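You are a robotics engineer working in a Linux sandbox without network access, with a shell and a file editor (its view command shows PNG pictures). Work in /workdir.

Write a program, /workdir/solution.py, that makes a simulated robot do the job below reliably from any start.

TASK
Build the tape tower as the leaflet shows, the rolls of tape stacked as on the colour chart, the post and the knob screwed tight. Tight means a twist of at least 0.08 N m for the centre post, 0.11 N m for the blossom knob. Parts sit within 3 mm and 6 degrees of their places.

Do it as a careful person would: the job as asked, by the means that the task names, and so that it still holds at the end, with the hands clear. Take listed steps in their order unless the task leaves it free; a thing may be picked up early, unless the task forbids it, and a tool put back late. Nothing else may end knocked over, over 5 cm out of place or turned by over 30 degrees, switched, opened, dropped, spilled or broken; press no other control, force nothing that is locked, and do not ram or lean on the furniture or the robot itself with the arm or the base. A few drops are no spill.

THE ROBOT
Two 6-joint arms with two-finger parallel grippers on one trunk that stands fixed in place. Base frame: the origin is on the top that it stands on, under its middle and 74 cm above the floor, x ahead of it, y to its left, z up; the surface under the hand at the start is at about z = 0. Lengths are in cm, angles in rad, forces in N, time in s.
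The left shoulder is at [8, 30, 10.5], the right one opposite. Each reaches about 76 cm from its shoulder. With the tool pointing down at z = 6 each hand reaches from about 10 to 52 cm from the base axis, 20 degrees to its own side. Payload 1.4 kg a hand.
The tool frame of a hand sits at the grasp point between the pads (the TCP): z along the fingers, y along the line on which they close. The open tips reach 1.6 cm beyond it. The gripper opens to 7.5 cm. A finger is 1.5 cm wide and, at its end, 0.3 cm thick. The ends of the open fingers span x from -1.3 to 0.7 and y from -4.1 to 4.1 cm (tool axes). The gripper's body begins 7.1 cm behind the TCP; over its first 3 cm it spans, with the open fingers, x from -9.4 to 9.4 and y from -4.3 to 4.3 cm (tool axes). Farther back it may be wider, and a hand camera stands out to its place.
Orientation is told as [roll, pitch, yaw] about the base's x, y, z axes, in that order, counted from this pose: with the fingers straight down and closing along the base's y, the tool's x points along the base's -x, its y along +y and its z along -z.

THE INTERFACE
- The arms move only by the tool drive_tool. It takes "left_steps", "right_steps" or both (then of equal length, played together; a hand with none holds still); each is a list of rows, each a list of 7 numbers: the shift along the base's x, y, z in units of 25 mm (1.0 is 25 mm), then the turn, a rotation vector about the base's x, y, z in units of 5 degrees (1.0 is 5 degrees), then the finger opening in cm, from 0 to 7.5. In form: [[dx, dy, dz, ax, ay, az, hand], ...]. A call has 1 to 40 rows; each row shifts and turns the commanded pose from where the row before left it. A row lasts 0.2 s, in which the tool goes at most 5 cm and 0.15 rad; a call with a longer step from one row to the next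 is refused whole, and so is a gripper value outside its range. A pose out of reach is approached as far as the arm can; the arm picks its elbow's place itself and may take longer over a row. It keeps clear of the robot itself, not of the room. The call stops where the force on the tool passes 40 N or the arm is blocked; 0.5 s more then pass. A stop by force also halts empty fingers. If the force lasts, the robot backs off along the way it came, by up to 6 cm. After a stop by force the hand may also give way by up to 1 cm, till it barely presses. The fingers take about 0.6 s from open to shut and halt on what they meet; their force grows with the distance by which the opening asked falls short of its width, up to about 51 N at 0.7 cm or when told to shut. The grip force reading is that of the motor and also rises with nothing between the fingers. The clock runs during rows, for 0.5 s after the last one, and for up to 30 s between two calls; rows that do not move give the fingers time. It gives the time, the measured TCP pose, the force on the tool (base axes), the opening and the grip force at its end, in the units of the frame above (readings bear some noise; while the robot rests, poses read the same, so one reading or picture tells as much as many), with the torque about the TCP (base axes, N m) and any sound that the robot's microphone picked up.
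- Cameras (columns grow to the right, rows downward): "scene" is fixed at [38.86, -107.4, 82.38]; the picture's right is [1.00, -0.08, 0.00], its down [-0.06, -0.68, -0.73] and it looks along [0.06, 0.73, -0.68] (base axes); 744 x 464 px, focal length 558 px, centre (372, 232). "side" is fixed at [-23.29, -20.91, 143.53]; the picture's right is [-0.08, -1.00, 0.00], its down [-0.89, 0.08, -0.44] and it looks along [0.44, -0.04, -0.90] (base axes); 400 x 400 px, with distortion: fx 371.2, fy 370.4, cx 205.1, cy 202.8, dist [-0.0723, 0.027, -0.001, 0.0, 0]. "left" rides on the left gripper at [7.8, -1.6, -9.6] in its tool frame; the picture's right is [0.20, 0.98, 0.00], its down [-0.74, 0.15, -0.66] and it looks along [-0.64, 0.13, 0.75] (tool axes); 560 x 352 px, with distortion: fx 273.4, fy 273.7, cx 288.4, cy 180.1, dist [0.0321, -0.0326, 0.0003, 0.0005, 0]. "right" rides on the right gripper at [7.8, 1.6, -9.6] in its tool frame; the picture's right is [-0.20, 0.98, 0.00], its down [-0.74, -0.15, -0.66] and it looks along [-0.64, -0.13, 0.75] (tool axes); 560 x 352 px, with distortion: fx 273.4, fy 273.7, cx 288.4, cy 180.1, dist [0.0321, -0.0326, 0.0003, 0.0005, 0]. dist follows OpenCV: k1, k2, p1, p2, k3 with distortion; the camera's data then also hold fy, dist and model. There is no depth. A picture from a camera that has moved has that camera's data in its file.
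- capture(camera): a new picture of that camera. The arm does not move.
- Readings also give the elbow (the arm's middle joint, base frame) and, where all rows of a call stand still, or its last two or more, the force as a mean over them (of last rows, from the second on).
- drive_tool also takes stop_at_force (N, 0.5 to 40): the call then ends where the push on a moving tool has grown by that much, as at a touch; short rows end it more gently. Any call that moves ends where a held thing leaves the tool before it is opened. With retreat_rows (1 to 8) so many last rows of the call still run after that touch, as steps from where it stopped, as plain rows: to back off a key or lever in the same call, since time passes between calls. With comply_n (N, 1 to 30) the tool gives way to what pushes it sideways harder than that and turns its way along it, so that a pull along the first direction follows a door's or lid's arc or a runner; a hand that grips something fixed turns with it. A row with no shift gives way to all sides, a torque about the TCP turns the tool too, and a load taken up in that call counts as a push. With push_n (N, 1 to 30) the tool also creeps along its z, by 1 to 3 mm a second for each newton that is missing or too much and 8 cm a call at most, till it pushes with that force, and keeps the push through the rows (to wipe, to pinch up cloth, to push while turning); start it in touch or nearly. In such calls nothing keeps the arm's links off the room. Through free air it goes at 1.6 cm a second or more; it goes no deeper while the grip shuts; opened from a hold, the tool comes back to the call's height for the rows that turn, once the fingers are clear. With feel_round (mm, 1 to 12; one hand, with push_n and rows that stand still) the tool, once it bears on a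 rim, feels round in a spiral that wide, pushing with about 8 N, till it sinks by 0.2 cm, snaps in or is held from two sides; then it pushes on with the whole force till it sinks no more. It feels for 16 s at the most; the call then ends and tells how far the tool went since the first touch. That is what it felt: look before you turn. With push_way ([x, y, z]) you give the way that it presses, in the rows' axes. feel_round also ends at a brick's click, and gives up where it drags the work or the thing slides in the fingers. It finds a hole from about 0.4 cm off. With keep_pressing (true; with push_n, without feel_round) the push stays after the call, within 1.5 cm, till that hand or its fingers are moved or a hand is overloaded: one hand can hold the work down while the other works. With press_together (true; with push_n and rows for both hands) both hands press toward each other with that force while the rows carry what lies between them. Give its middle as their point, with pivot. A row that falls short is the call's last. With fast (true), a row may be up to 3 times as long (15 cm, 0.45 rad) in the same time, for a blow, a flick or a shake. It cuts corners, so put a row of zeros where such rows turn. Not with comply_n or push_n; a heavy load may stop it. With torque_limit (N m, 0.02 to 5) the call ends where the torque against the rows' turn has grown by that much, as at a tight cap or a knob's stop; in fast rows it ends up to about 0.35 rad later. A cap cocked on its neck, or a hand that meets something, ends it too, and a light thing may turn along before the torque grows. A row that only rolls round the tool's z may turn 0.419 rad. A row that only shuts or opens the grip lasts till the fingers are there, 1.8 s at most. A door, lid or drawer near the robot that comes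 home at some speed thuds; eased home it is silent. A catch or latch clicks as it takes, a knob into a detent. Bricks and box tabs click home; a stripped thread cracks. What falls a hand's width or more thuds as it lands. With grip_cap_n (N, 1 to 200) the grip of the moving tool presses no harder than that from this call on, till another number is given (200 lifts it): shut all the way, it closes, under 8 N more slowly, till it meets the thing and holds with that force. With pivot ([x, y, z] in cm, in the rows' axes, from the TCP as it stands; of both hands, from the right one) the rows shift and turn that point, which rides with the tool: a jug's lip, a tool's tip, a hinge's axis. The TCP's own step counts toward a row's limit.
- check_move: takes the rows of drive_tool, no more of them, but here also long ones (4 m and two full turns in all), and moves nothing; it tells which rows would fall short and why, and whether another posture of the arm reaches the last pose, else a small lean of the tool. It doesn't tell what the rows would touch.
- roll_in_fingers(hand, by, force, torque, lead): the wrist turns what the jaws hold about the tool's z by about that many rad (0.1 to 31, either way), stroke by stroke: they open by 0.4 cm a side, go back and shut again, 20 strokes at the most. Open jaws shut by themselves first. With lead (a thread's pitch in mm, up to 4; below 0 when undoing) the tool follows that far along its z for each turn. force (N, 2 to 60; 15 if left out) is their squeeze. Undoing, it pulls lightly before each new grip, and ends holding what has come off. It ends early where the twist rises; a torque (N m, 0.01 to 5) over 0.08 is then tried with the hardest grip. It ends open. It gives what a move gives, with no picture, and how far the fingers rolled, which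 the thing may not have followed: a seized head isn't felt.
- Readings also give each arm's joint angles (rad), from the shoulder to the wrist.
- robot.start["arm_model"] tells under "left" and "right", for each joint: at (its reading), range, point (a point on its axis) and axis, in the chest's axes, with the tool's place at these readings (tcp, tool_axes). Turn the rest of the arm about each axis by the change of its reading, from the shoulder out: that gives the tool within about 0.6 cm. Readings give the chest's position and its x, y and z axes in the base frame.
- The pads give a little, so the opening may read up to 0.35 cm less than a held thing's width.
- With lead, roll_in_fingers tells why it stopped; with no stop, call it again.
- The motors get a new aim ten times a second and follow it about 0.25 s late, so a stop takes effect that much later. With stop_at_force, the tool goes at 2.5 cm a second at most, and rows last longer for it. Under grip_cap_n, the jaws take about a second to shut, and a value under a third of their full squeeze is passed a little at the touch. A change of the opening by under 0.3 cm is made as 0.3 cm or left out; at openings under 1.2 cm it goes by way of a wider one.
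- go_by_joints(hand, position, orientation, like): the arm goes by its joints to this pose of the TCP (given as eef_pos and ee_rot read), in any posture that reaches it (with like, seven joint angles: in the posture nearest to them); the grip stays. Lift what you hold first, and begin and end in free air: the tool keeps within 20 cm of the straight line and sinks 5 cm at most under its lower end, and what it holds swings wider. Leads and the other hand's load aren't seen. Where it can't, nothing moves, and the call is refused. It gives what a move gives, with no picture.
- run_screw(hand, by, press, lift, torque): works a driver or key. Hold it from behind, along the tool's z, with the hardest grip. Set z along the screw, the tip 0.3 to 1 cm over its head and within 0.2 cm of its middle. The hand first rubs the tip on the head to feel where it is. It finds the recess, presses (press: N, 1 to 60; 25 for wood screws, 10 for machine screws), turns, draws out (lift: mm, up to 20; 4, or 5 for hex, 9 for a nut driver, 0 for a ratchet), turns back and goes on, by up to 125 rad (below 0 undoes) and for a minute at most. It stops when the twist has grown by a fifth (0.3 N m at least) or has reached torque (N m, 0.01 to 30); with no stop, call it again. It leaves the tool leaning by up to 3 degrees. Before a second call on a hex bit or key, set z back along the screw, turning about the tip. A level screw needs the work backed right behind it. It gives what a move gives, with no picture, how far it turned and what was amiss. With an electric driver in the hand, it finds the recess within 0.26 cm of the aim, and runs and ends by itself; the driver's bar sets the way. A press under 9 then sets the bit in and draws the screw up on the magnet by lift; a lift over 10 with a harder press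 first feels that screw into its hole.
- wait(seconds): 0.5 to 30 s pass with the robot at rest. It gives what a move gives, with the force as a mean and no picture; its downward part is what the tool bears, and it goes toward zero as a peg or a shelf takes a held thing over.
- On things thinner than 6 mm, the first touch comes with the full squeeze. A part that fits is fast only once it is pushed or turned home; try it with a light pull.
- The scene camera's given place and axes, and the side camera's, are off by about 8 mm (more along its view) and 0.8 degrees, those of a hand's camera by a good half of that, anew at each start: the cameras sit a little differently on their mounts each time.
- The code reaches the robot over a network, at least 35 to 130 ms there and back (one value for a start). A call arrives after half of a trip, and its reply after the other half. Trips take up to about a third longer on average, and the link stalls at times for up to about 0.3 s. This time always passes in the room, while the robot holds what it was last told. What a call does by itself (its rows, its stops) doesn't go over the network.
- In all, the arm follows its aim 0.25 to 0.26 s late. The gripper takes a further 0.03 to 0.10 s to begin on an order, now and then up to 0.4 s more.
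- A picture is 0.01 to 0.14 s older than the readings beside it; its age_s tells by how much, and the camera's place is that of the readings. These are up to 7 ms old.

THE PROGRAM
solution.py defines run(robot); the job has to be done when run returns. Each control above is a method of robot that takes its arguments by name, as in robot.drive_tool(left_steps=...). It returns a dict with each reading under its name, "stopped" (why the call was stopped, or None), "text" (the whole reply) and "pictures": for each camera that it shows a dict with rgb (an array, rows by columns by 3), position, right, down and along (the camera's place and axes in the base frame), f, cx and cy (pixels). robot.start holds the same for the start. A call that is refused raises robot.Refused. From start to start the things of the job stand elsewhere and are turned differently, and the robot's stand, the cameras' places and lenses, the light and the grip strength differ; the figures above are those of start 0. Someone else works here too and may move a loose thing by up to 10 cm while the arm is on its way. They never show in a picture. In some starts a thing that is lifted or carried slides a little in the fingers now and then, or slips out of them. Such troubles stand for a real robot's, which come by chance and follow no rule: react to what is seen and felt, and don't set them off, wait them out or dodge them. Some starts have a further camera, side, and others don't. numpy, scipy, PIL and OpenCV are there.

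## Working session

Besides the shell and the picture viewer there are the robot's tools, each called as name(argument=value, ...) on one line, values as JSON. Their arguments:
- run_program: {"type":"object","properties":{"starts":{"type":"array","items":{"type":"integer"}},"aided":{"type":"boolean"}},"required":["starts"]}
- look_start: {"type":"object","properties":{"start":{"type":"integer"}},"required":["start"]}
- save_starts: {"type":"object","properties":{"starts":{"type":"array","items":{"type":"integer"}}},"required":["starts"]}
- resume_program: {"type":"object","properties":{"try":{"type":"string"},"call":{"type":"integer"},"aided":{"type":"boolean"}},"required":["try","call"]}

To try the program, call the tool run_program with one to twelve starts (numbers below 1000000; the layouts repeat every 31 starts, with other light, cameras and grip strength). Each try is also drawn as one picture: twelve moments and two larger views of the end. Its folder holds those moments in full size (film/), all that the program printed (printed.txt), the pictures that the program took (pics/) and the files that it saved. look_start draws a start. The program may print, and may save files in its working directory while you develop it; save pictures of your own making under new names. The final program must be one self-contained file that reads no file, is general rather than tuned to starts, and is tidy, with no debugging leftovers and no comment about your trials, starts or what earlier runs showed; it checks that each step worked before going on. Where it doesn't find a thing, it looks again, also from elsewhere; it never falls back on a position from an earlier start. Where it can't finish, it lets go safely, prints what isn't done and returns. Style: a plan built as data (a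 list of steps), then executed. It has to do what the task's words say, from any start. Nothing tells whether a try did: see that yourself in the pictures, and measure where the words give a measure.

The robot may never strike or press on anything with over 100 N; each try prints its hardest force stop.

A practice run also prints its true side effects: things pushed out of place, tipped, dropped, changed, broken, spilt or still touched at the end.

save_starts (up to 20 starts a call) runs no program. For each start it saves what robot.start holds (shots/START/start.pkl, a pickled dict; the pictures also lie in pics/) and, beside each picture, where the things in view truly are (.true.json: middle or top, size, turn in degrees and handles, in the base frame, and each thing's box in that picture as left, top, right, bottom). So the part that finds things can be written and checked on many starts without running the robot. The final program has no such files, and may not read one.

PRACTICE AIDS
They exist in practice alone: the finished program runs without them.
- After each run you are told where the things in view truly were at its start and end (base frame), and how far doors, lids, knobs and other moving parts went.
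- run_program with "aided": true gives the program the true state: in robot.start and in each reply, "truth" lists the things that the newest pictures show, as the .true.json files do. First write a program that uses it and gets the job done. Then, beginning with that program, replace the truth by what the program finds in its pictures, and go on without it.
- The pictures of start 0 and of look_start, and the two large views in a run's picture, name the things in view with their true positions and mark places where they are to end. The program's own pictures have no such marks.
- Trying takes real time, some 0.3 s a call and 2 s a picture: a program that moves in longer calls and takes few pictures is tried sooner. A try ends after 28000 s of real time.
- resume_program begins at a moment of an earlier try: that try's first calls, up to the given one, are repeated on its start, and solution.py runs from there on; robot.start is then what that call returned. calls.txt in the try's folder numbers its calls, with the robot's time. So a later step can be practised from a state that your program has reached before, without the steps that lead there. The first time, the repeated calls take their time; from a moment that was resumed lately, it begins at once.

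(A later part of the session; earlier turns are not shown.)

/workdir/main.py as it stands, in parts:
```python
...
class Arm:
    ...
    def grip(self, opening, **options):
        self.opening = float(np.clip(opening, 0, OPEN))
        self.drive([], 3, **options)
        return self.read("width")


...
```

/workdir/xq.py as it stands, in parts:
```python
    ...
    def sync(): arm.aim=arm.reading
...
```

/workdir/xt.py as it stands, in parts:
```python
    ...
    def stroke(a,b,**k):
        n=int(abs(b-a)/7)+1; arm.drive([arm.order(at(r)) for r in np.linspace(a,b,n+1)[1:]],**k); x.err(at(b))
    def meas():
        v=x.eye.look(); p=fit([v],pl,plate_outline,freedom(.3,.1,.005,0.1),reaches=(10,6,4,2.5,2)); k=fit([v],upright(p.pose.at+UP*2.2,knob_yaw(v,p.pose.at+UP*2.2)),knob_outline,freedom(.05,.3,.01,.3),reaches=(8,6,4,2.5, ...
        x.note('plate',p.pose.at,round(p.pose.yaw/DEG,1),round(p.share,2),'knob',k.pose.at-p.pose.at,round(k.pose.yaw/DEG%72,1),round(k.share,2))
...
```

```bash
cd /workdir && cat src/p2_vision.py src/p3_arm.py
```

```text
# ------------------------------------------------------------------ vision

# A picture is split into three layers, all of which count from the table's own
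# colour: brightness, warmth (red over blue) and pinkness (both over green).
BRIGHT, WARM, PINK = np.eye(3)
TIP = np.array([0.55, 0.1, 1.35])  # the fingertip's corner that faces the camera
Edges = namedtuple("Edges", "points along outward colour")
Fit = namedtuple("Fit", "pose share count")


def finger_pieces(opening):
    """Convex pieces, in tool axes, that cover both fingers and their rail."""
    half = opening / 2
    sections = [(1.55, -0.7, 0.3), (-1.4, -2.8, 0.75), (-4.7, -5.2, 2.7), (-7.0, -8.0, 2.7)]
    corners = [[(x, half + y, z) for x in (0.6, back) for y in (0, thick)] for z, back, thick in sections]
    pieces = [np.array(a + b) * [1, side, 1] for a, b in zip(corners, corners[1:]) for side in (-1, 1)]
    rail = itertools.product((0.6, -9.0), (-half - 2.6, half + 2.6), (-6.3, -8.5))
    return pieces + [np.array(list(rail))]


class View:
    """A picture, and the pose that its camera is taken to have had."""

    def __init__(self, picture):
        self.rgb = cv2.GaussianBlur(picture["rgb"].astype(np.float32), (0, 0), 0.6)
        self.focal = np.array([picture["f"], picture.get("fy", picture["f"])])
        self.centre = np.array([picture["cx"], picture["cy"]]) - 0.5
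        self.dist = np.array(picture.get("dist", np.zeros(5)), float)
        axes = squared(np.stack([picture["right"], picture["down"], picture["along"]], 1))
        self.given = self.pose = Pose(picture["position"], axes)
        self.angles = None
        self.opening = 0.0
        self.layers = None

    def develop(self, table, blind=()):
        """Work out the layers; blind lists convex bodies (camera axes) to leave out."""
        r, g, b = np.moveaxis(self.rgb / np.float32(table), 2, 0)
        self.layers = np.stack([(r + g + b) / 3, r - b, (r + b) / 2 - g], 2)
        mask = np.zeros(r.shape, np.uint8)
        for body in blind:
            cv2.fillConvexPoly(mask, cv2.convexHull(self.project(body, Pose()).round().astype(np.int32)), 1)
        self.layers[cv2.dilate(mask, np.ones((5, 5), np.uint8)) > 0] = np.nan

    def project(self, points, pose=None):
        pose = pose or self.pose
        local = (points - pose.at) @ pose.axes
        depth = np.maximum(local[..., 2], 1e-3)
        x, y = local[..., 0] / depth, local[..., 1] / depth
        k1, k2, p1, p2 = self.dist[:4]
        rr = np.minimum(x * x + y * y, 2.0)
        gain = 1 + rr * (k1 + k2 * rr)
        bent = [x * gain + 2 * p1 * x * y + p2 * (rr + 2 * x * x),
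                y * gain + 2 * p2 * x * y + p1 * (rr + 2 * y * y)]
        return np.clip(np.stack(bent, -1) * self.focal + self.centre, -5000, 5000)

    def sample(self, pixels, image=None):
        """Values at these pixels; NaN outside the picture and behind the fingers."""
        image = self.layers if image is None else image
        flat = pixels.reshape(-1, 2).astype(np.float32)
        grid = np.pad(flat, ((0, 512 - len(flat) % 512), (0, 0))).reshape(-1, 512, 2)
        values = cv2.remap(image, grid, None, cv2.INTER_LINEAR,
                           borderMode=cv2.BORDER_CONSTANT, borderValue=[np.nan] * 4)
        return values.reshape(-1, *image.shape[2:])[:len(flat)].reshape(pixels.shape[:-1] + image.shape[2:])

    def tones(self, points):
        """The layers at places in the room, made independent of how much light falls there."""
        values = self.sample(self.project(points))
        level = np.maximum(values[..., :1], 0) + 0.1
        return np.concatenate([np.log(level), values[..., 1:] / level], -1)

    def grain(self, points):
        """How many cm of the table one pixel covers at these places, at worst."""
        rays = points - self.pose.at
        distance = np.linalg.norm(rays, axis=-1)
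        return distance ** 2 / np.maximum(-rays[..., 2], 1e-3) / self.focal[0]

    def sees(self, points):
        return np.isfinite(self.sample(self.project(np.asarray(points, float)))[..., 0])


# Outlines. Each gives the edges of a part, in its own axes, as seen from a place.
# The colour of an edge is the mix of layers that is higher on its inner side.

def rim(eye, radius, height, colour, half=0, at=(0, 0, 0), count=32):
    """A level circle; half = 1 keeps the side near the eye, -1 the far side."""
    outward, toward = circle(count), (eye - at) * [1, 1, 0]
    if half:
        outward = outward[half * (outward @ toward - radius) > 0.12 * length(toward)]
    return Edges(at + outward * radius + UP * height, np.cross(UP, outward), outward,
                 np.tile(colour, (len(outward), 1)))


def flanks(eye, radius, low, high, colour, at=(0, 0, 0), count=10):
    """The two straight sides of an upright cylinder."""
    spread = math.acos(min(1, radius / max(apart(eye, at), 1e-6)))
    outward = np.repeat([heading(bearing(eye - at) + s * spread) for s in (-1, 1)], count, 0)
    heights = np.tile(np.linspace(low, high, count), 2)
    return Edges(at + outward * radius + UP * heights[:, None], np.tile(UP, (2 * count, 1)), outward,
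                 np.tile(colour, (2 * count, 1)))


def border(points, colour):
    """A closed level line that runs anticlockwise."""
    along = np.roll(points, -1, 0) - np.roll(points, 1, 0)
    along /= np.linalg.norm(along, axis=1, keepdims=True)
    return Edges(points, along, np.cross(along, UP), np.tile(colour, (len(points), 1)))


def joined(*edges):
    return Edges(*map(np.concatenate, zip(*edges)))


def peg_place(index):
    """Place of a peg on the base, or of a hole in the plate; the first lies along x."""
    return PEG_CIRCLE * heading(index * 120 * DEG)


def ring_outline(eye):
    return rim(eye, ROLL_BORE - 0.04, ROLL_HEIGHT, -0.6 * BRIGHT, count=40)


def roll_outline(eye, tone):
    colour = tone * [0.25, 1, 1] / max(length(tone * [0.25, 1, 1]), 1e-6)
    return joined(ring_outline(eye), rim(eye, ROLL_RADIUS, ROLL_HEIGHT, colour, -1),
                  rim(eye, ROLL_RADIUS, 0.03, colour, 1), flanks(eye, ROLL_RADIUS, 0.4, 1.1, colour, count=3))


def spindle_outline(eye):
    return joined(flanks(eye, SPINDLE_RADIUS, 0.4, 6.0, WARM, count=14), rim(eye, SPINDLE_RADIUS, 0.1, WARM, 1),
                  rim(eye, SPINDLE_RADIUS, 6.32, WARM, -1, count=20))


def post_outline(eye):
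    return joined(flanks(eye, POST_RADIUS, 0.4, 6.3, WARM, count=14), rim(eye, POST_RADIUS, 0.07, WARM, 1),
                  rim(eye, POST_RADIUS, SHOULDER - 0.07, WARM, -1, count=20))


def peg_outline(eye, at=(0, 0, 0)):
    return joined(rim(eye, PEG_RADIUS, PEG_TOP - 0.03, WARM, -1, at, 20),
                  rim(eye, PEG_RADIUS, BASE_TOP + 0.08, WARM, 1, at, 20),
                  flanks(eye, PEG_RADIUS, BASE_TOP + 0.3, PEG_TOP - 0.3, WARM, at, 4))


def base_outline(eye, pegs=(0, 1, 2)):
    return joined(rim(eye, BASE_RADIUS - 0.03, BASE_TOP - 0.06, 0.15 * BRIGHT - WARM, -1, count=72),
                  rim(eye, BASE_RADIUS, 0.2, 0.15 * BRIGHT - WARM, 1, count=36),
                  *(peg_outline(eye, peg_place(k)) for k in pegs))


def plate_outline(eye):
    corners = [[peg_place(k) + PLATE_CORNER * heading((k * 120 + a) * DEG) for a in range(-60, 61, 20)]
               for k in range(3)]
    line = np.concatenate([np.r_[corners[k], np.linspace(corners[k][-1], corners[(k + 1) % 3][0], 12)[1:-1]]
                           for k in range(3)])
    edge = border(line, 1.5 * PINK)
    edge.points[:, 2] = np.where(((eye - line) * edge.outward).sum(1) > 0, 0.02, PLATE_THICKNESS - 0.02)
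    holes = [rim(eye, 0.4, PLATE_THICKNESS, -0.6 * BRIGHT, 0, peg_place(k), 12) for k in range(3)]
    return joined(edge, *holes, rim(eye, 0.29, HUB_TOP, -0.6 * BRIGHT, count=12))


def knob_outline(eye):
    petal = [(-32, 1.07), (-27, 1.3), (-20, 1.52), (-10, 1.66), (0, 1.58), (10, 1.66), (20, 1.52), (27, 1.3), (32, 1.07)]
    line = np.array([r * heading((72 * k + a) * DEG) + UP * KNOB_HEIGHT for k in range(5) for a, r in petal])
    return joined(rim(eye, 0.33, KNOB_HEIGHT, 1.5 * PINK, count=20), border(line, 0.6 * BRIGHT - 0.6 * WARM))


def hidden(eye, points, posts):
    """Which points lie behind one of these upright cylinders (x, y, radius, foot, top)."""
    covered = np.zeros(len(points), bool)
    rays = eye - points
    for x, y, radius, foot, top in posts:
        offset = points[:, :2] - (x, y)
        a, b = (rays[:, :2] ** 2).sum(1) + 1e-9, (offset * rays[:, :2]).sum(1)
        reach = b * b - a * ((offset ** 2).sum(1) - (radius + 0.15) ** 2)
        root = np.sqrt(np.maximum(reach, 0))
        enter, leave = np.maximum((-b - root) / a, 0.01), np.minimum((-b + root) / a, 1)
        ends = np.sort([points[:, 2] + rays[:, 2] * enter, points[:, 2] + rays[:, 2] * leave], 0)
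        covered |= (reach > 0) & (leave > enter) & (ends[0] < top + 0.1) & (ends[1] > foot)
    return covered


def trace(view, pose, outline, reach, posts):
    """Seek an outline's edges within reach pixels of where a pose puts them."""
    edges = outline(pose.inverse().place(view.pose.at))
    points = pose.place(edges.points)
    pixels = view.project(points)
    along = view.project(pose.place(edges.points + 0.01 * edges.along)) - pixels
    along /= np.linalg.norm(along, axis=1, keepdims=True) + 1e-12
    normal = along[:, ::-1] * [1, -1]
    normal *= np.sign(((view.project(pose.place(edges.points + 0.01 * edges.outward)) - pixels) * normal)
                      .sum(1, keepdims=True))
    steps = np.arange(-reach - 1, reach + 1.01, 0.5)
    line = pixels[:, None] + steps[:, None] * normal[:, None]
    values = sum(view.sample(line + side * along[:, None]) for side in (-0.8, 0, 0.8)) / 3
    seen = np.isfinite(values[:, np.abs(steps) <= 2, 0]).all(1) & ~hidden(view.pose.at, points, posts)
    level = np.fmax(np.fmax.reduce(values[..., 0], 1), 0.3)
    profile = (values * edges.colour[:, None]).sum(2) / level[:, None]
    fall = np.nan_to_num(profile[:, :-2] - profile[:, 2:])
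    steps, rows = steps[1:-1], np.arange(len(points))
    best = np.argmax((fall * np.exp(-0.4 * (steps / reach) ** 2))[:, 1:-1], 1) + 1
    before, peak, after = (fall[rows, best + k] for k in (-1, 0, 1))
    between = np.clip(0.5 * (before - after) / np.minimum(before - 2 * peak + after, -1e-6), -1, 1)
    found = pixels + (steps[best] + 0.5 * between)[:, None] * normal
    keep = seen & (peak > 0.028) & (peak >= np.maximum(before, after))
    return edges.points[keep], found[keep], normal[keep], int(seen.sum())


def fit(views, pose, outline, spread, posts=(), reaches=(6, 4, 2.5, 2), start=None):
    """Fit an outline to the edges in some views.

    spread tells how far the pose may be off: three shifts and three turns.
    The answer holds the share of the visible outline that lies on an edge.
    """
    spread = np.maximum(spread, 1e-5)
    prior, pose = pose, start or pose
    misses, seen = np.zeros(0), 0
    for reach in reaches:
        traces = [(view, *trace(view, pose, outline, reach, posts)) for view in views]
        seen = sum(t[4] for t in traces)
        for scale in (reach / 2, reach / 4, reach / 4):
            slopes, misses = [], []
            for view, points, found, normal, _ in traces:
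                placed = pose.place(points)
                pixels = view.project(placed)
                slope = np.stack([((view.project(placed + 1e-3 * axis) - pixels) * normal).sum(1) / 1e-3
                                  for axis in np.eye(3)], 1)
                slopes.append(np.c_[slope, np.cross(placed - pose.at, slope)])
                misses.append(((found - pixels) * normal).sum(1))
            slopes, misses = np.concatenate(slopes), np.concatenate(misses)
            weights = 1 / (1 + (misses / scale) ** 2) ** 2
            step = np.linalg.solve(slopes.T @ (slopes * weights[:, None]) + np.diag(spread ** -2.0),
                                   slopes.T @ (weights * misses) + np.concatenate(pose.to(prior)) / spread ** 2)
            pose = pose.turned(step[3:]).shifted(step[:3])
    count = int((np.abs(misses) < 0.9).sum())
    return Fit(pose, count / max(seen, 1), count)


def freedom(level=0.0, height=0.0, lean=0.0, yaw=0.0):
    return np.array([level, level, height, lean, lean, yaw])


# Finding parts. Every place on the table is scored by how much it looks like a part.

def table_grid(view, step, height, coarsest):
    """A level grid round the camera's footprint, and which of its points show well."""
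    x, y = np.meshgrid(np.arange(-16, 96, step), np.arange(-100, 100, step), indexing="ij")
    points = np.stack([x, y, np.full(x.shape, height)], -1)
    rough = points[::8, ::8]
    shown = view.sees(rough) & (view.grain(rough) < coarsest)
    if not shown.any():
        return points[:8, :8], np.zeros((8, 8), bool)
    rows, columns = (np.flatnonzero(shown.any(axis)) * 8 for axis in (1, 0))
    points = points[max(rows[0] - 16, 0):rows[-1] + 16, max(columns[0] - 16, 0):columns[-1] + 16]
    return points, view.grain(points) < coarsest


def peaks(score, least, width):
    highest = cv2.dilate(score, np.ones((width, width), np.uint8))
    found = sorted(zip(*np.nonzero((score >= highest) & (score > least))), key=lambda k: -score[k])
    return found[:24]


def ring_places(view):
    """Places where a bright card core rings a darker hole."""
    step = 0.14
    points, good = table_grid(view, step, ROLL_HEIGHT, 0.6)
    bright = np.ascontiguousarray(view.tones(points)[..., 0], np.float32)
    dy, dx = (np.nan_to_num(cv2.Sobel(bright, cv2.CV_32F, *order)) / (8 * step) for order in ((1, 0), (0, 1)))
    score = np.zeros(bright.shape, np.float32)
    for x, y, _ in circle(16):
        rise = np.clip((dx * x + dy * y - 0.7 * np.abs(dx * y - dy * x)) / 0.7, 0, 1).astype(np.float32)
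        moves = (np.float32([[1, 0, -r * y / step], [0, 1, -r * x / step]]) for r in (1.2, 1.35, 1.5, 1.65))
        score += np.maximum.reduce([cv2.warpAffine(rise, move, rise.shape[::-1]) for move in moves]) / 16
    return [points[k] * [1, 1, 0] for k in peaks(cv2.GaussianBlur(score, (0, 0), 1) * good, 0.42, 19)]


def contrast_places(view, pairs, gate, step=0.3, least=0.45):
    """Places where pairs of points differ in colour as a part's would.

    Points are (toward the camera, sideways, up). A pair is (inner, outer, colour);
    gate is (height, colour), which must be above 1 at the part's middle.
    """
    points, good = table_grid(view, step, 0.0, 0.8)
    good &= np.nan_to_num(view.tones(points + UP * gate[0]) @ gate[1]) > 1
    places = points[good]
    toward = (view.pose.at - places) * [1, 1, 0]
    toward /= np.linalg.norm(toward, axis=1, keepdims=True) + 1e-9
    frames = np.stack([toward, np.cross(UP, toward), np.tile(UP, (len(places), 1))], 1)
    score = np.zeros(good.shape, np.float32)
    for inner, outer, colour in pairs:
        difference = view.tones(places + inner @ frames) - view.tones(places + outer @ frames)
        score[good] += np.clip(np.nan_to_num(difference @ colour), -0.5, 1) / len(pairs)
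    return [points[k] for k in peaks(cv2.GaussianBlur(score, (0, 0), 0.7), least, int(2.4 / step) | 1)]


def column_pairs(radius, colour):
    pairs = [((0, side * (radius - 0.35), z), (0, side * (radius + 0.45), z))
             for side in (-1, 1) for z in (0.7, 2.0, 3.3, 4.6, 5.9)]
    pairs += [((radius, y, 0.7), (radius + 0.7, y, 0)) for y in (-0.4, 0, 0.4)]
    pairs += [((radius, y, 5.7), (-radius - 0.5, 1.6 * y, 7.2)) for y in (-0.5, 0.5)]
    return [(np.array(a), np.array(b), colour) for a, b in pairs]


def disc_pairs(inner, outer, colour, count=12):
    """Pairs between two level circles, each given as (radius, height)."""
    return [(way * inner[0] + UP * inner[1], way * outer[0] + UP * outer[1], colour) for way in circle(count)]


def best_yaw(view, at, radius, height, colour, count=3):
    """The yaw at which so many marks on a circle show the most of a colour."""
    ring = circle(30 * count)
    tones = np.stack([view.tones(at + ring * radius * share + UP * height) @ colour for share in (0.94, 1, 1.06)])
    tones = np.where(np.isfinite(tones), tones, np.nanmedian(np.r_[tones.ravel(), 0]))
    folded = tones.sum(0).reshape(count, 30).sum(0)
    return bearing(ring[np.argmax(sum(np.roll(folded, k) * (6 - abs(k)) for k in range(-5, 6)))])


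def knob_yaw(view, at):
    return wrapped(best_yaw(view, at, 1.2, KNOB_HEIGHT, WARM - BRIGHT, 5) + 36 * DEG, 72 * DEG)


def first_guesses(view, kind):
    """Rough poses of all that looks like a part of this kind."""
    if kind == "roll":
        return [upright(at) for at in ring_places(view)]
    if kind == "spindle":
        return [upright(at) for at in contrast_places(view, column_pairs(SPINDLE_RADIUS, WARM / 0.2), (3.3, WARM / 0.08))]
    if kind == "post":
        return [upright(at) for at in contrast_places(view, column_pairs(POST_RADIUS, WARM / 0.5), (3.3, WARM / 0.35), 0.25)]
    if kind == "knob":
        pairs = (disc_pairs((0.1, KNOB_HEIGHT), (0.85, KNOB_HEIGHT), PINK / 0.15 - BRIGHT)
                 + disc_pairs((0.9, KNOB_HEIGHT), (2.5, 1.0), BRIGHT / 0.5 - WARM / 0.25))
        return [upright(at, knob_yaw(view, at))
                for at in contrast_places(view, pairs, (KNOB_HEIGHT, PINK / 0.05), 0.15, 0.6)]
    if kind == "plate":
        pairs = disc_pairs((3.2, PLATE_THICKNESS), (7.3, 0.3), PINK / 0.15, 18)
        return [upright(at, best_yaw(view, at, 5.5, PLATE_THICKNESS, PINK))
                for at in contrast_places(view, pairs, (PLATE_THICKNESS, PINK / 0.08))]
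    pairs = disc_pairs((BASE_RADIUS - 0.7, BASE_TOP), (BASE_RADIUS + 1.3, 1.0), BRIGHT / 1.5 - WARM / 0.16, 24)
    return [upright(at, best_yaw(view, at, PEG_CIRCLE, BASE_TOP + 0.7, WARM))
            for at in contrast_places(view, pairs, (BASE_TOP, -WARM / 0.01), 0.4, 0.42)]


def tape_tone(view, pose):
    """The colour of a roll's tape, as layers counted from the table round it."""
    tape = view.sample(view.project(pose.place(circle(36) * 1.86 + UP * ROLL_HEIGHT)), view.rgb)
    round_it = np.concatenate([circle(24) * radius for radius in (3.4, 4.2)]) + pose.at * [1, 1, 0]
    table = view.sample(view.project(round_it), view.rgb)[view.sees(round_it)]
    tape = tape[view.sees(pose.place(circle(36) * 1.86 + UP * ROLL_HEIGHT))]
    if len(tape) < 8 or len(table) < 8:
        return None, None
    table = np.median(table, 0)
    r, g, b = np.log((np.median(tape, 0) + 12) / (table + 12))
    return np.array([(r + g + b) / 3, r - b, (r + b) / 2 - g]), table


def fingertips(views):
    """Pixels of the two open fingertips, which stay put while the background changes."""
    grey = np.percentile([view.rgb.mean(2) for view in views], 70, axis=0).astype(np.float32)
    rows, columns = grey.shape
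    fine = cv2.resize(grey, None, fx=4, fy=4, interpolation=cv2.INTER_CUBIC)
    dark = fine < (np.percentile(grey[rows // 2:], 20) + np.median(grey[rows // 4:rows // 2])) / 2
    _, labels = cv2.connectedComponents(dark.astype(np.uint8))
    y, x = np.nonzero(np.isin(labels, labels[-8][dark[-8]]))
    tips = []
    for side in (x < 2 * columns + 40, x >= 2 * columns + 40):
        top = y[side].min()
        tips.append((x[side & (y <= top + 6)].mean(), top - 0.5))
    return (np.array(tips) + 0.5) / 4 - 0.5



# ----------------------------------------------------------------- the arm

class Arm:
    """One arm. Poses are true ones, as far as the errors of its readings are known."""

    def __init__(self, robot, side):
        self.robot, self.side = robot, side
        self.linkage = Linkage(robot.start["arm_model"][side], np.array(robot.start["chest position"]))
        self.reply = robot.start
        self.opening = OPEN
        self.aim = self.reading

    def read(self, name):
        return self.reply[f"{self.side}_{name}"]

    @property
    def reading(self):
        axes = Rotation.from_euler("xyz", self.read("ee_rot")).as_matrix() @ FINGERS_DOWN
        return Pose(self.read("eef_pos"), axes)

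    @property
    def angles(self):
        return self.linkage.angles(self.reading)

    @property
    def pose(self):
        return self.linkage.true_pose(self.angles)

    def order(self, pose):
        """What the readings are to show for the tool to be at a pose."""
        angles = self.linkage.solve(pose, margin=0.0)
        if angles is None:
            raise Trouble("out of reach")
        return self.linkage.tool(angles)

    def drive(self, orders, rest=0, **options):
        """Send rows that lead through these ordered poses; tells why it stopped, if it did."""
        rows = []
        for order in orders:
            shift, spin = self.aim.to(order)
            rows.append([*(shift / 2.5), *(spin / (5 * DEG)), self.opening])
            self.aim = order
        rows += [[0.0] * 6 + [self.opening]] * rest
        for first in range(0, len(rows), 40):
            steps = {f"{self.side}_steps": np.array(rows[first:first + 40]).tolist()}
            self.reply = self.robot.drive_tool(**steps, **options)
            if self.reply["stopped"]:
                break
        if self.reply["stopped"] or "push_n" in options:
            self.aim = self.reading
        return self.reply["stopped"]

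    def glide(self, pose, step=1.5, rest=0, **options):
        """Go straight to a pose."""
        return self.drive(straight(self.aim, self.order(pose), step), rest, **options)

    def grip(self, opening, **options):
        self.opening = float(np.clip(opening, 0, OPEN))
        self.drive([], 3, **options)
        return self.read("width")


Mark = namedtuple("Mark", "view ray tone")


class Eye:
    """The hand camera of an arm. Rolls seen from two places tell the arm's errors."""

    MOUNT_SPREAD = np.array([0.5, 0.5, 0.5, 0.4 * DEG, 0.4 * DEG, 0.4 * DEG])

    def __init__(self, arm):
        self.arm = arm
        self.given = arm.reading.inverse() @ View(arm.robot.start["pictures"][arm.side]).given
        self.offset = np.zeros(6)
        self.views, self.marks = [], []
        self.tips = None
        self.table = None

    def mount(self, offset=None):
        offset = self.offset if offset is None else offset
        return self.given.turned(offset[3:]).shifted(offset[:3])

    def look(self):
        view = View(self.arm.robot.capture(camera=self.arm.side)["pictures"][self.arm.side])
        return self.adopt(view, self.arm.read("width"))

    def adopt(self, view, opening):
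        view.angles, view.opening = self.arm.linkage.angles(view.given @ self.given.inverse()), opening
        view.pose = self.tool(view) @ self.mount()
        self.views.append(view)
        if self.table is not None:
            self.develop(view)
        return view

    def tool(self, view):
        return self.arm.linkage.true_pose(view.angles)

    def develop(self, view):
        view.develop(self.table, [self.mount().inverse().place(piece) for piece in finger_pieces(view.opening)])

    def mark(self, view, pose):
        """Note the ray on which a roll's ring was seen."""
        ray = view.pose.inverse().place(pose.at + UP * ROLL_HEIGHT)
        tone, _ = tape_tone(view, pose)
        if tone is not None:
            self.marks.append(Mark(view, ray / length(ray), tone))

    def _places(self, cameras):
        """Where each mark's ray meets the height of the rings, and the ray itself."""
        starts = np.array([cameras[mark.view].at for mark in self.marks]).reshape(-1, 3)
        rays = np.array([cameras[mark.view].axes @ mark.ray for mark in self.marks]).reshape(-1, 3)
        rays = rays * (starts[:, 2:] - ROLL_HEIGHT) / np.maximum(-rays[:, 2:], 0.05)
        return (starts + rays)[:, :2], rays

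    def _pairs(self, tolerance):
        """Pairs of marks that are likely the same roll, with weights that turn cm into pixels."""
        places, rays = self._places({mark.view: mark.view.pose for mark in self.marks})
        lengths = np.linalg.norm(rays, axis=1)
        slant = rays[:, :2] / rays[:, 2:]
        spreads = (lengths / 270)[:, None, None] ** 2 * (np.eye(2) + slant[:, :, None] * slant[:, None])
        first, second = np.triu_indices(len(places), 1)
        weights = np.linalg.inv(np.linalg.cholesky(spreads[first] + spreads[second] + 0.02 ** 2 * np.eye(2)))
        gaps = np.linalg.norm(np.einsum("nij,nj->ni", weights, places[first] - places[second]), axis=1)
        tones = np.array([mark.tone for mark in self.marks]).reshape(-1, 3)
        alike = (gaps < tolerance) & (np.linalg.norm(tones[first] - tones[second], axis=1) < 0.3)
        return first[alike], second[alike], weights[alike]

    def calibrate(self, tolerances=(5,)):
        """Fit the errors of the readings and the camera's mount to the marks and the fingertips."""
        linkage, views = self.arm.linkage, {mark.view for mark in self.marks}
        spread = np.r_[self.MOUNT_SPREAD, linkage.ERROR_SPREAD]
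        corners = (TIP + [0, OPEN / 2, 0]) * [[1, -1, 1], [1, 1, 1]]

        def misses(x, first, second, weights, scale):
            mount = self.mount(x[:6] * spread[:6])
            places, _ = self._places({v: linkage.true_pose(v.angles, x[6:] * spread[6:]) @ mount for v in views})
            gaps = np.einsum("nij,nj->ni", weights, places[first] - places[second])
            size = (gaps ** 2).sum(1, keepdims=True) / scale ** 2 + 1e-9
            tips = (self.views[0].project(corners, mount) - self.tips).ravel()
            return np.r_[x, tips / 1.2, (gaps * np.sqrt(np.log1p(size) / size)).ravel()]

        for tolerance in tolerances:
            x = least_squares(misses, np.r_[self.offset, linkage.errors] / spread, max_nfev=12,
                              args=(*self._pairs(tolerance), tolerance / 5)).x * spread
            self.offset, linkage.errors = x[:6], x[6:]
            for view in self.views:
                view.pose = self.tool(view) @ self.mount()
```

```bash
cd /workdir && cat solution.py && cat rig.py && cat xq.py && cat xt.py && cat xu.py && cat resume.json
```

```text
import sys; sys.path.insert(0,'/workdir')
from xp import *
def run(robot):
    x=X(robot); arm=x.arm
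    x.go(x.P([30,-45,16],10),3); x.go(x.P([40,-22,15],15),3)
    v=x.eye.look(); base=x.see(base_outline,first_guesses(v,'base')[0],freedom(1,0,0,.2),view=v)
    x.go(x.P([48,-31.5,13],15)); post=x.see(post_outline,upright([48.3,-31.3,0]),freedom(1))
    arm.grip(4.0)
    x.go(x.P(post.at+[-1.5,0,12.3],8)); x.go(x.P(post.at+UP*7.5,0),1.5); 
    post=x.see(post_outline,post,freedom(1))
    g=x.P(post.at+UP*5.2,0); x.go(g,1); x.settle(g,5); x.see(post_outline,post,freedom(1))
    arm.grip(0,grip_cap_n=20); x.see(post_outline,post,freedom(1,0,0.05))
    hold=arm.pose.inverse()@post
    x.go(g.shifted([-1,0,2.5]),1); x.go(x.P([45,-27,10],0),1.5)
    up=x.P(base.at+UP*9.3,0); x.go(up,1.5); x.settle(up,5)
    b=x.see(base_outline,base,freedom(1,.3,.02,.2)); p=x.see(post_outline,arm.pose@hold,freedom(.3,.3,.05),view=x.view)
    x.note('hold',hold.at,(arm.pose.inverse()@p).at)
    for k in range(5): arm.drive([],2); x.err(up)
    for k in range(3): arm.reply=x.r.wait(seconds=1.0); x.err(up)
    arm.drive([],10); x.err(up)
    hold=arm.pose.inverse()@x.see(post_outline,arm.pose@hold,freedom(.3,.3,.05))
    t=upright(b.at+UP*3.6,(arm.pose@hold).yaw)@hold.inverse(); x.go(t,0.5,rest=3); x.eye.look()
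    t=upright(b.at+UP*1.8,(arm.pose@hold).yaw)@hold.inverse(); x.go(t,0.2,stop_at_force=6); x.note('post',(arm.pose@hold).at); x.eye.look()
    arm.drive([],3); x.note('post',(arm.pose@hold).at)
    arm.drive([],3,push_n=8); x.note('post',(arm.pose@hold).at); x.eye.look()
    def meas():
        v=x.eye.look(); bb=x.see(base_outline,b,freedom(1,.3,.02,.2),view=v); pp=x.see(post_outline,upright(bb.at+UP*2.3),freedom(.05,.4,.03),view=v)
        x.note('rel',(bb.inverse()@pp).at)
    arm.drive([],4,push_n=4); meas()
    c=np.array([41.45,-21.3,7.4])
    def at(roll): return x.P(c,0,roll)
    def tz(): x.note('TZ',arm.read('torque')[2],arm.read('mean force') if 'right_mean force' in arm.reply else '')
    def stroke(a,b,**k):
        n=int(abs(b-a)/7)+1; arm.drive([arm.order(at(r)) for r in np.linspace(a,b,n+1)[1:]],**k); x.err(at(b))
    stroke(0,100)
    for k in range(7):
        arm.grip(3.5); stroke(100,-100); meas(); arm.grip(0,grip_cap_n=15)
        for r in (-100,-50,0,50): stroke(r,r+50)
    for f in (15,15,15,15,25):
        arm.grip(3.5); stroke(100,-100); meas(); arm.grip(0,grip_cap_n=f)
        for r in (-100,-50,0,50): stroke(r,r+50)
    arm.grip(3.5); stroke(100,-100); meas()
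    import xq; xq.rest(x,b)
"""dev harness: records calls, replays them for resume / offline debugging."""
import pickle, json, os, glob, time, sys
import numpy as np
class End(BaseException): pass
class Refused(Exception): pass
def read(path):
    out=[]
    with open(path,'rb') as f:
        while True:
            try: out.append(pickle.load(f))
            except EOFError: return out
def folder(n): return glob.glob('/workdir/runs/%03d_*'%int(n))[0]
def brief(k,side=None):
    o={}
    for a,b in k.items():
        if a.endswith('_steps'):
            r=np.array(b); o[a[0]]='n%d d%s r%s w%.1f'%(len(r),(r[:,:3].sum(0)*2.5).round(2).tolist(),(r[:,3:6].sum(0)*5).round(1).tolist(),r[-1,6])
        else: o[a]=np.round(b,2).tolist() if isinstance(b,(list,float)) else b
    return ' '.join(f'{a}={b}' for a,b in o.items())
class Tape:
    def __init__(s,robot=None,past=None,upto=None,record=True):
        s.robot=robot; s.n=0
        s.past=read(folder(past)+'/tape.pkl') if past is not None else [('start',{},dict(robot.start))]
        if upto is not None: s.past=s.past[:upto+1]
        s.start=s.past[0][2]; s.Refused=robot.Refused if robot else Refused
        s.out=open('tape.pkl','wb') if robot and record else None
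        s.txt=open('trace.txt','w') if robot and record else None
        s.put(s.past[0]); s.last=s.start
    def put(s,e):
        if s.out: pickle.dump(e,s.out); s.out.flush()
    def note(s,*a):
        t=' '.join(str(x) for x in a)
        if s.txt: s.txt.write('   # '+t+'\n'); s.txt.flush()
        elif not getattr(s,'quiet',0): print('   #',s.n,t)
    @property
    def live(s): return s.n+1>=len(s.past)
    def __getattr__(s,name):
        if name.startswith('_') or name in('quiet',): raise AttributeError(name)
        def call(**k):
            s.n+=1
            if s.n<len(s.past):
                e=s.past[s.n]
                if e[0]!=name: raise End(f'replay diverged at {s.n}: {e[0]} vs {name}')
                r=e[2]; k=e[1]
            elif s.robot is None: raise End('tape over')
            else:
                try: r=dict(getattr(s.robot,name)(**k))
                except s.Refused as x: r=str(x)
            s.put((name,k,r))
            if s.txt:
                line=f'{s.n} {name} {brief(k)}'
                if isinstance(r,str): line+=' REFUSED '+r
                elif 'time' in r:
                    h=k.get('hand') or ('left' if 'left_steps' in k else 'right' if 'right_steps' in k else getattr(s,'_h','right')); s._h=h
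                    line+=f" -> t{r['time']} {r[h+'_eef_pos']} F{r[h+'_force']} T{r[h+'_torque']} w{r[h+'_width']}/{r[h+'_finger_force']}"
                    extra=[l for l in r['text'].split('\n') if not l.startswith(('left_','right_','time:','chest','left joints','right joints'))]
                    if r['stopped']: line+=' STOP '+str(r['stopped'])[:200]
                    extra=[l for l in extra if not r['stopped'] or str(r['stopped'])[:40] not in l]
                    if extra: line+=' | '+' | '.join(extra)[:400]
                s.txt.write(line+'\n'); s.txt.flush()
            if isinstance(r,str): raise s.Refused(r)
            if 'time' in r: s.last=r
            return r
        return call
def wrap(robot):
    if robot.start.get('time',1)>0 :
        n,c=json.load(open('/workdir/resume.json')); return Tape(robot,n,c)
    return Tape(robot)
from xp import *
def rest(x,b):
    arm=x.arm; K=arm.linkage
    def sync(): arm.aim=arm.reading
    def jmove(p):
        sync(); q0=arm.angles; q1=K.solve(p); n=int(max(np.abs(q1-q0).max()/0.07,length(p.at-arm.pose.at)/2.5))+1
        arm.drive([K.tool(q0+(q1-q0)*k/n) for k in range(1,n+1)]); x.err(p)
    x.go(arm.pose.shifted(UP*6),2); jmove(x.P([38,-24,16],15))
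    base=x.see(base_outline,b,freedom(1,0,0,.2))
    pegs=[base.place(peg_place(k))*[1,1,0] for k in range(3)]
    def fetch(outline,at,h,tilt,w,force,dyaw=0,yaw=0,free=freedom(1)):
        at=np.r_[at,0]; arm.opening=7.5
        jmove(x.P(at-6*heading(bearing(at-K.foot)),max(tilt-5,0)).shifted(UP*14)); 
        p=x.see(outline,upright(at,yaw),free)
        arm.opening=w; g=x.P(p.at+UP*h,tilt,0,dyaw); back=-g.axes[:,2]
        jmove(g.shifted(back*4+UP*1)); p=x.see(outline,p,free)
        g=x.P(p.at+UP*h,tilt,0,dyaw); x.go(g,1,rest=2); arm.grip(0,grip_cap_n=force); hold=arm.pose.inverse()@p
        x.go(g.shifted(UP*3),1.5); x.go(g.shifted(UP*(11 if h>3 else 12)-3*heading(bearing(at-K.foot))),2)
        q=x.see(outline,arm.pose@hold,freedom(.3,.2,.05,free[5]/4)); x.note('hold',hold.at,(arm.pose.inverse()@q).at,turn_vector(q.axes@(arm.pose@hold).axes.T)/DEG)
        return arm.pose.inverse()@q
    def over(hold,at,dyaw=0):
        # tool pose with the part upright at 'at', tool azimuth radial
        t=upright(at)@hold.inverse(); cur=bearing(-t.axes[:,0]); return upright(at,bearing(at-K.foot)+dyaw*DEG-cur)@hold.inverse()
    def creep(hold,at,z0,z1,step=0.2,dyaw=0):
        z=z0; lows=[]
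        while True:
            now=(arm.pose@hold).at[2]; z=max(min(z,now)-step,now-0.3)
            a,b=arm.reading.to(arm.order(over(hold,at*[1,1,0]+UP*z,dyaw))); arm.drive([arm.aim.turned(b).shifted(a)])
            p=arm.pose@hold; x.note('at',p.at-at*[1,1,0],round(p.lean/DEG,1),'lag',arm.reading.at-arm.aim.at); lows.append(p.at[2])
            if len(lows)>3 and lows[-4]-lows[-1]<0.15 or lows[-1]<z1-0.3: return lows[-1]<z1+0.4
    x.creep=creep
    x.fetch,x.over,x.jmove,x.pegs,x.base,x.sync=fetch,over,jmove,pegs,base,sync
    for at,k,tilt in (([54.3,-24.6],2,20),([58.1,-12.3],0,30),([39.5,-4.2],1,15)):
        hold=fetch(spindle_outline,at,5.3,tilt,5.5,15 if k==2 else 25)
        jmove(over(hold,pegs[k]+UP*10)); x.go(over(hold,pegs[k]+UP*4.2),1.5,rest=2)
        v=x.eye.look(); bb=x.see(base_outline,base,freedom(.5,.2,.01,.02),view=v,reaches=(6,4,2.5,2)); q=x.see(spindle_outline,arm.pose@hold,freedom(.2,.1,.03),view=v,reaches=(4,2.5,2))
        hold=arm.pose.inverse()@q; peg=bb.place(peg_place(k)); x.note('peg',peg)
        for attempt in range(4):
            ok=creep(hold,peg,4.2 if attempt==0 else 3.9,2.0)
            if ok: break
            v=x.eye.look(); bb=fit([v],base,base_outline,freedom(.2,.1,.01,.02),reaches=(4,2.5,2)).pose; peg=bb.place(peg_place(k))
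            now=arm.pose@hold; q=x.see(spindle_outline,Pose(np.r_[now.at[:2],peg[2]+PEG_TOP],now.axes),freedom(.3,0,.03),view=v,reaches=(6,4,2.5,2)); x.note('off',q.at-peg)
            hold=x.eye.tool(v).inverse()@q; arm.drive([arm.aim.shifted(UP*1.6)])
        arm.drive([arm.aim.shifted(UP*.7)]); x.eye.look()
        arm.grip(3.6); sync(); x.go(arm.pose.shifted(UP*6.5-2*heading(bearing(peg-K.foot))),1.5); x.eye.look()
    import xr; xr.rest(x)
from xp import *
def rest(x):
    arm=x.arm; K=arm.linkage; b=x.bb
    arm.drive([arm.aim.shifted(UP*.5)]); arm.grip(4.5); x.go(arm.pose.shifted(UP*5),1.5)
    x.jmove(x.P([20,-16,16],5)); v=x.eye.look(); x.jmove(x.P([10,-11,13],3)); v=x.eye.look(); g=first_guesses(v,'knob')[0]
    hold=x.fetch(knob_outline,g.at[:2],2.1,8,5.5,20,yaw=g.yaw,free=freedom(1,0,0,.3))
    x.jmove(x.over(hold,np.array([25,-18,13.5]))); x.jmove(x.over(hold,b.at+UP*13)); x.go(x.over(hold,b.at+UP*12.5),1,rest=2)
    v=x.eye.look(); pl=x.see(plate_outline,upright(b.at+UP*8.7,b.yaw),freedom(.2,.1,.005,0.02),view=v,reaches=(4,2.5,2)); q=x.see(knob_outline,arm.pose@hold,freedom(.2,.1,.03,.1),view=v,reaches=(6,4,2.5,2)); x.note('hold',hold.at,(arm.pose.inverse()@q).at)
    hold=arm.pose.inverse()@q
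    x.creep(hold,pl.at,12.5,10.7,.2); x.eye.look()
    arm.drive([arm.aim.shifted(UP*.4)])
    c=np.r_[pl.at[:2],(arm.pose@hold).at[2]]
    def at(a): return x.over(hold,c,-a)
    def stroke(a,b,**k):
        n=int(abs(b-a)/7)+1; arm.drive([arm.order(at(r)) for r in np.linspace(a,b,n+1)[1:]],**k); x.err(at(b))
    def meas():
        v=x.eye.look(); p=fit([v],pl,plate_outline,freedom(.3,.1,.005,0.1),reaches=(10,6,4,2.5,2)); k=fit([v],upright(p.pose.at+UP*2.2,knob_yaw(v,p.pose.at+UP*2.2)),knob_outline,freedom(.05,.3,.01,.3),reaches=(8,6,4,2.5,2))
        x.note('plate',p.pose.at,round(p.pose.yaw/DEG,1),round(p.share,2),'knob',k.pose.at-p.pose.at,round(k.pose.yaw/DEG%72,1),round(k.share,2))
    x.stroke,x.meas=stroke,meas
    stroke(0,95)
    for k in range(5):
        arm.grip(4.6); meas(); x.sync(); stroke(95,-95); meas(); arm.grip(0,grip_cap_n=12)
        for r in (-95,0): stroke(r,r+95)
    import xu; xu.rest(x)
def rest(x): pass
[16,375]
```

```bash
cd /workdir && cat xp.py xr.py xs.py; cat tr.sh pics.py zoom.py mont.py kin.py; ls runs runs/017* | head -60
```

```text
import sys; sys.path.insert(0,'/workdir')
from main import *
import rig,pickle
np.set_printoptions(precision=2,suppress=True,linewidth=200)
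class X:
    def __init__(s,robot):
        s.r=robot if isinstance(robot,rig.Tape) else rig.wrap(robot); s.arm=Arm(s.r,'right'); s.eye=Eye(s.arm); s.note=s.r.note
        s.eye.offset,s.arm.linkage.errors=pickle.load(open('/workdir/e13.pkl','rb')); s.eye.table=[188,175,152]
    def P(s,at,tilt,roll=0,dyaw=0):
        return Pose(at,tool_axes(bearing(np.array(at)-s.arm.linkage.foot)+dyaw*DEG,tilt*DEG,roll*DEG))
    def go(s,pose,step=2.5,rest=0,**k):
        st=s.arm.glide(pose,step,rest,**k); s.err(pose); return st
    def err(s,pose,tag='err'):
        a,b=pose.to(s.arm.pose); s.note(tag,a,b/DEG)
    def settle(s,pose,n=3):
        for _ in range(n):
            a,b=s.arm.reading.to(s.arm.order(pose))
            if length(a)<0.04 and length(b)<0.2*DEG: break
            s.arm.drive([s.arm.aim.turned(b).shifted(a)]); s.err(pose,'settle')
    def see(s,outline,pose,spread,reaches=(12,8,4,2.5,2),view=None):
        view=view or s.eye.look(); f=fit([view],pose,outline,spread,reaches=reaches); s.note('see',f.pose.at,turn_vector(f.pose.axes)/DEG,round(f.share,2),f.count); s.view=view; return f.pose
from xp import *
def rest(x):
    arm=x.arm; K=arm.linkage
    for at,k,tilt,n in (([27.6,-15.05],0,15,0),([25.2,-29.6],1,15,0),([32.9,-43],1,15,1)):
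        hold=x.fetch(ring_outline,at,2.0,tilt,6.0,12)
        peg=x.pegs[k]
        x.jmove(x.over(hold,peg+UP*11.5)); x.go(x.over(hold,peg+UP*10.0),1,rest=2); x.eye.look()
        x.creep(hold,peg,10,8.0,.3)
        x.go(x.over(hold,peg+UP*(2.2+1.5*n)),.8); x.note('at',(arm.pose@hold).at-peg); x.eye.look()
        arm.grip(4.9); x.go(arm.pose.shifted(UP*11),1.5); x.eye.look()
    v=x.view; x.pyaw=first_guesses(x.eye.views[-5],'plate')[0].yaw if 0 else 0
    x.jmove(x.P([50,-30,16],25)); v=x.eye.look(); x.pyaw=first_guesses(v,'plate')[0].yaw
    import xs; xs.rest(x)
from xp import *
def rest(x):
    arm=x.arm; K=arm.linkage
    hold=x.fetch(plate_outline,[65.0,-30.5],2.3,35,5.5,25,yaw=x.pyaw,free=freedom(1,0,0,.2))
    b=x.base; cur=x.over(hold,b.at+UP*13)@hold; d=wrapped(b.yaw-cur.yaw,120*DEG)/DEG; x.note('dyaw',d)
    x.jmove(x.over(hold,b.at+UP*13.5,d)); x.go(x.over(hold,b.at+UP*12.6,d),1,rest=2)
    v=x.eye.look(); bb=x.see(lambda e:base_outline(e,()),b,freedom(.2,.1,.005,0),view=v,reaches=(4,2.5,2)); q=x.see(plate_outline,arm.pose@hold,freedom(.2,.2,.03,.03),view=v,reaches=(6,4,2.5,2)); x.note('hold',hold.at,(arm.pose.inverse()@q).at)
    hold=arm.pose.inverse()@q; cur=x.over(hold,b.at+UP*13)@hold; d=wrapped(b.yaw-cur.yaw,120*DEG)/DEG
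    x.creep(hold,bb.at,12.6,8.7,.25,d); x.eye.look()
    x.hold,x.d,x.bb=hold,d,bb
    import xt; xt.rest(x)
# tr.sh run fromcall [tocall]
sed -n "/^$2 /,/^${3:-999999} /p" runs/$(printf %03d $1)_*/trace.txt | sed 's/capture camera=.*/cap/' | sed -e 's/drive_tool [rl]=//; s/, / /g' | tr '\n' '@' | sed 's/@   # / #/g; s/@/\n/g' | cut -c1-${W:-230}
import sys,rig
from mont import *
# usage: pics.py run cols n1 n2 ... (negative: from the end among captures; a:b range of call numbers)
T=rig.read(rig.folder(sys.argv[1])+'/tape.pkl'); caps=[i for i,e in enumerate(T) if e[0]=='capture']
sel=[]
for a in sys.argv[3:]:
    if ':' in a: lo,hi=map(int,a.split(':')); sel+=[i for i in caps if lo<=i<=hi]
    else: sel.append(caps[int(a)] if int(a)<0 else int(a))
ims=[]
for i in sel:
    im=list(T[i][2]['pictures'].values())[0]['rgb'].copy()
    if im.shape[1]!=560: im=cv2.resize(im,(560,352),interpolation=cv2.INTER_AREA)
    cv2.putText(im,str(i),(4,16),0,0.6,(255,0,0),2); ims.append(im)
save('a.png',grid(ims,int(sys.argv[2])))
import sys,rig
from mont import *
# usage: zoom.py run cols x0 y0 x1 y1 scale n...
T=rig.read(rig.folder(sys.argv[1])+'/tape.pkl'); x0,y0,x1,y1,k=map(int,sys.argv[3:8]); caps=[i for i,e in enumerate(T) if e[0]=='capture']
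sel=[]
for a in sys.argv[8:]:
    if ':' in a: lo,hi=map(int,a.split(':')); sel+=[i for i in caps if lo<=i<=hi]
    else: sel.append(caps[int(a)] if int(a)<0 else int(a))
ims=[]
for i in sel:
    im=cv2.resize(list(T[i][2]['pictures'].values())[0]['rgb'][y0:y1,x0:x1],None,fx=k,fy=k,interpolation=cv2.INTER_CUBIC)
    cv2.putText(im,str(i),(4,16),0,0.6,(255,0,0),2); ims.append(im)
save('a.png',grid(ims,int(sys.argv[2])))
import sys,pickle,cv2,numpy as np
def load(s): return pickle.load(open(f'/workdir/shots/{s}/start.pkl','rb'))
def grid(ims,cols):
    h=max(i.shape[0] for i in ims); w=max(i.shape[1] for i in ims)
    rows=(len(ims)+cols-1)//cols
    G=np.zeros((rows*h,cols*w,3),np.uint8)
    for k,i in enumerate(ims):
        G[(k//cols)*h:(k//cols)*h+i.shape[0],(k%cols)*w:(k%cols)*w+i.shape[1]]=i
    return G
def save(n,rgb): cv2.imwrite('/workdir/v/'+n,np.ascontiguousarray(rgb[...,::-1]))
import numpy as np, pickle, json
from scipy.spatial.transform import Rotation as Rot
def truth(s):
    T={}
    d=pickle.load(open(f'/workdir/shots/{s}/start.pkl','rb'))
    for c in d['pictures']:
        for t in json.load(open(f'/workdir/shots/{s}/pics/000_{c}.true.json'))['things']:
            T[(t['name'],tuple(t['centre']))]=t
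    return list(T.values())

def rv(v): return Rot.from_rotvec(v).as_matrix()
def logR(R): return Rot.from_matrix(R).as_rotvec()
DOWN=np.diag([-1.,1,-1])
def rpy(r): return Rot.from_euler('xyz',r).as_matrix()@DOWN
class Kin:
    def __init__(s,m,chest):
        k=[0,1,3,4,5,6]
        s.q0=np.array(m['at'])[k]; s.lim=np.array(m['range'])[k]
        s.pt=np.array(m['point'])[k]+chest; ax=np.array(m['axis'])[k]; s.ax=ax/np.linalg.norm(ax,axis=1)[:,None]
        s.tcp=np.array(m['tcp'])+chest
        U,_,V=np.linalg.svd(np.array(m['tool_axes']).T); s.R0=U@V
    def fk(s,q,full=False):
        R=np.eye(3); t=np.zeros(3); P=[];A=[]
        for i in range(6):
            P.append(R@s.pt[i]+t); A.append(R@s.ax[i])
            Ri=rv(s.ax[i]*(q[i]-s.q0[i])); t=t+R@(s.pt[i]-Ri@s.pt[i]); R=R@Ri
        if full: return R@s.tcp+t,R@s.R0,np.array(P),np.array(A)
        return R@s.tcp+t,R@s.R0
    def ik(s,p,R,q=None):
        q=s.q0.copy() if q is None else np.array(q,float)
        for it in range(100):
            pp,RR,P,A=s.fk(q,True)
            e=np.r_[p-pp,20*logR(R@RR.T)]
            if np.abs(e).max()<1e-3: break
            J=np.vstack([np.cross(A,pp-P).T,20*A.T])
            dq=np.linalg.solve(J.T@J+0.3*np.eye(6),J.T@e); dq*=min(1,0.3/np.abs(dq).max())
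            q=np.clip(q+dq,s.lim[:,0],s.lim[:,1])
        return q,np.linalg.norm(e)
def pose(az,tilt,roll=0):
    return rv([0,0,az])@rv([0,-tilt,0])@DOWN@rv([0,0,roll])
runs:
003_start13
004_start13
005_start13
006_start13
007_start13
008_start13
009_start13
010_start13
011_start13
012_start13
013_start13
014_start13
015_start13
016_start13
017_start13

runs/017_start13:
calls.txt
film
film.png
pics
printed.txt
solution.py
tape.pkl
trace.txt
```

```bash
cd /workdir && cat > xu.py <<'E'
from xp import *
def rest(x):
    arm=x.arm
    for f in (12,12,12,12,12,18,25):
        arm.grip(4.6); x.meas(); x.sync(); x.stroke(95,-95); x.meas(); arm.grip(0,grip_cap_n=f)
        for r in (-95,-47,0,47): x.stroke(r,r+47)
    arm.grip(4.6); x.meas()
E
echo '[17,439]' > resume.json; sh tr.sh 17 420 | tail -30; tail -3 runs/017_start13/calls.txt
```

```text
420 cap #plate [ 41.38 -21.15   8.65] 106.3 0.44 knob [-0.   -0.    2.37] 28.5 0.42
421 n28 d[0.79 -0.4 0.12] r[2.5 4.2 189.9] w4.6 -> t599.0 [42.0 -21.66 13.64] F[-0.2 -0.7 0.1] T[0.02 -0.03 0.0] w4.55/0.0 #err [-0.04  0.26  0.  ] [-0.82  0.45 -0.55]
422 cap #plate [ 41.35 -21.23   8.68] 106.7 0.35 knob [0.   0.   2.22] 27.8 0.49
423 n3 d[0.0 0.0 0.0] r[0.0 0.0 0.0] w0.0 grip_cap_n=12 -> t601.2 [41.94 -21.72 13.73] F[-0.5 0.4 -0.2] T[0.03 -0.04 0.0] w3.22/8.2
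424 n14 d[-0.7 -0.12 -0.03] r[-1.0 -2.2 -95.2] w0.0 -> t604.6 [41.67 -21.91 13.69] F[-1.5 -1.6 0.0] T[0.1 -0.05 0.12] w3.2/7.6 #err [0.33 0.13 0.08] [-0.73  0.15  0.48]
425 n14 d[-0.11 0.69 -0.08] r[-1.2 -2.1 -94.8] w0.0 -> t607.9 [41.35 -21.57 13.55] F[1.2 -0.2 1.3] T[0.0 -0.08 0.04] w3.2/8.0 #err [ 0.12 -0.22  0.03] [-0.61  0.1  -0.06]
426 n3 d[0.0 0.0 0.0] r[0.0 0.0 0.0] w4.6 -> t609.3 [41.29 -21.31 13.59] F[1.3 -0.5 0.4] T[-0.03 -0.04 0.01] w4.61/0.1
427 cap #plate [ 41.37 -21.13   8.65] 106.2 0.47 knob [ 0.01 -0.    2.31] 54.1 0.34
428 n28 d[0.74 -0.6 0.04] r[2.5 4.2 189.9] w4.6 -> t615.7 [42.13 -21.66 13.62] F[4.8 1.4 2.0] T[0.0 0.02 -0.04] w4.61/0.2 #err [ 0.09  0.26 -0.02] [-0.83  0.02 -0.48]
429 cap #plate [ 41.38 -21.24   8.73] 106.5 0.37 knob [-0.01 -0.    2.18] 53.5 0.43
430 n3 d[0.0 0.0 0.0] r[0.0 0.0 0.0] w0.0 grip_cap_n=12 -> t618.0 [41.96 -21.69 13.62] F[1.0 -0.2 1.6] T[-0.01 0.02 0.03] w3.11/14.1
431 n14 d[-0.7 -0.12 -0.03] r[-1.0 -2.2 -95.2] w0.0 -> t621.4 [41.67 -22.02 13.56] F[4.0 0.5 1.0] T[-0.03 0.01 0.05] w3.11/13.6 #err [ 0.34  0.01 -0.05] [-0.24  0.54  0.14]
432 n14 d[-0.11 0.69 -0.08] r[-1.2 -2.1 -94.8] w0.0 -> t624.8 [41.32 -21.59 13.48] F[2.8 -0.4 1.0] T[-0.05 0.1 0.03] w3.11/12.6 #err [ 0.09 -0.24 -0.04] [-0.28 -0.06 -0.14]
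433 n3 d[0.0 0.0 0.0] r[0.0 0.0 0.0] w4.6 -> t626.2 [41.26 -21.51 13.46] F[1.4 -0.3 0.3] T[-0.08 -0.01 0.0] w4.61/0.0
434 cap #plate [ 41.37 -21.12   8.67] 106.4 0.45 knob [ 0.   -0.    2.26] 9.0 0.37
435 n28 d[0.77 -0.4 0.17] r[2.2 4.2 190.0] w4.6 -> t632.5 [41.86 -21.47 13.78] F[-4.5 -0.7 -2.9] T[-0.01 -0.01 -0.08] w4.61/0.1 #err [-0.18  0.45  0.14] [-0.95  0.28 -0.28]
436 cap #plate [ 41.34 -21.23   8.72] 106.6 0.37 knob [-0.01 -0.01  2.11] 9.2 0.39
437 n3 d[0.0 0.0 0.0] r[0.0 0.0 0.0] w0.0 grip_cap_n=12 -> t634.7 [41.89 -21.54 13.88] F[-0.4 0.1 0.5] T[0.03 -0.09 0.0] w3.2/14.7
438 n14 d[-0.7 -0.12 -0.03] r[-1.0 -2.2 -95.2] w0.0 -> t638.1 [41.83 -21.96 13.79] F[-2.8 -1.0 0.5] T[0.07 -0.03 0.06] w3.19/13.9 #err [0.49 0.08 0.19] [-0.32 -0.56  0.21]
439 n14 d[-0.11 0.69 -0.08] r[-1.2 -2.1 -94.8] w0.0 -> t641.5 [41.33 -21.73 13.65] F[-4.0 -2.3 0.7] T[-0.03 -0.08 0.03] w3.19/13.1 #err [ 0.1  -0.38  0.13] [-0.75 -0.56 -0.37]
437 634.7 s drive_tool
438 638.1 s drive_tool
439 641.5 s drive_tool
```

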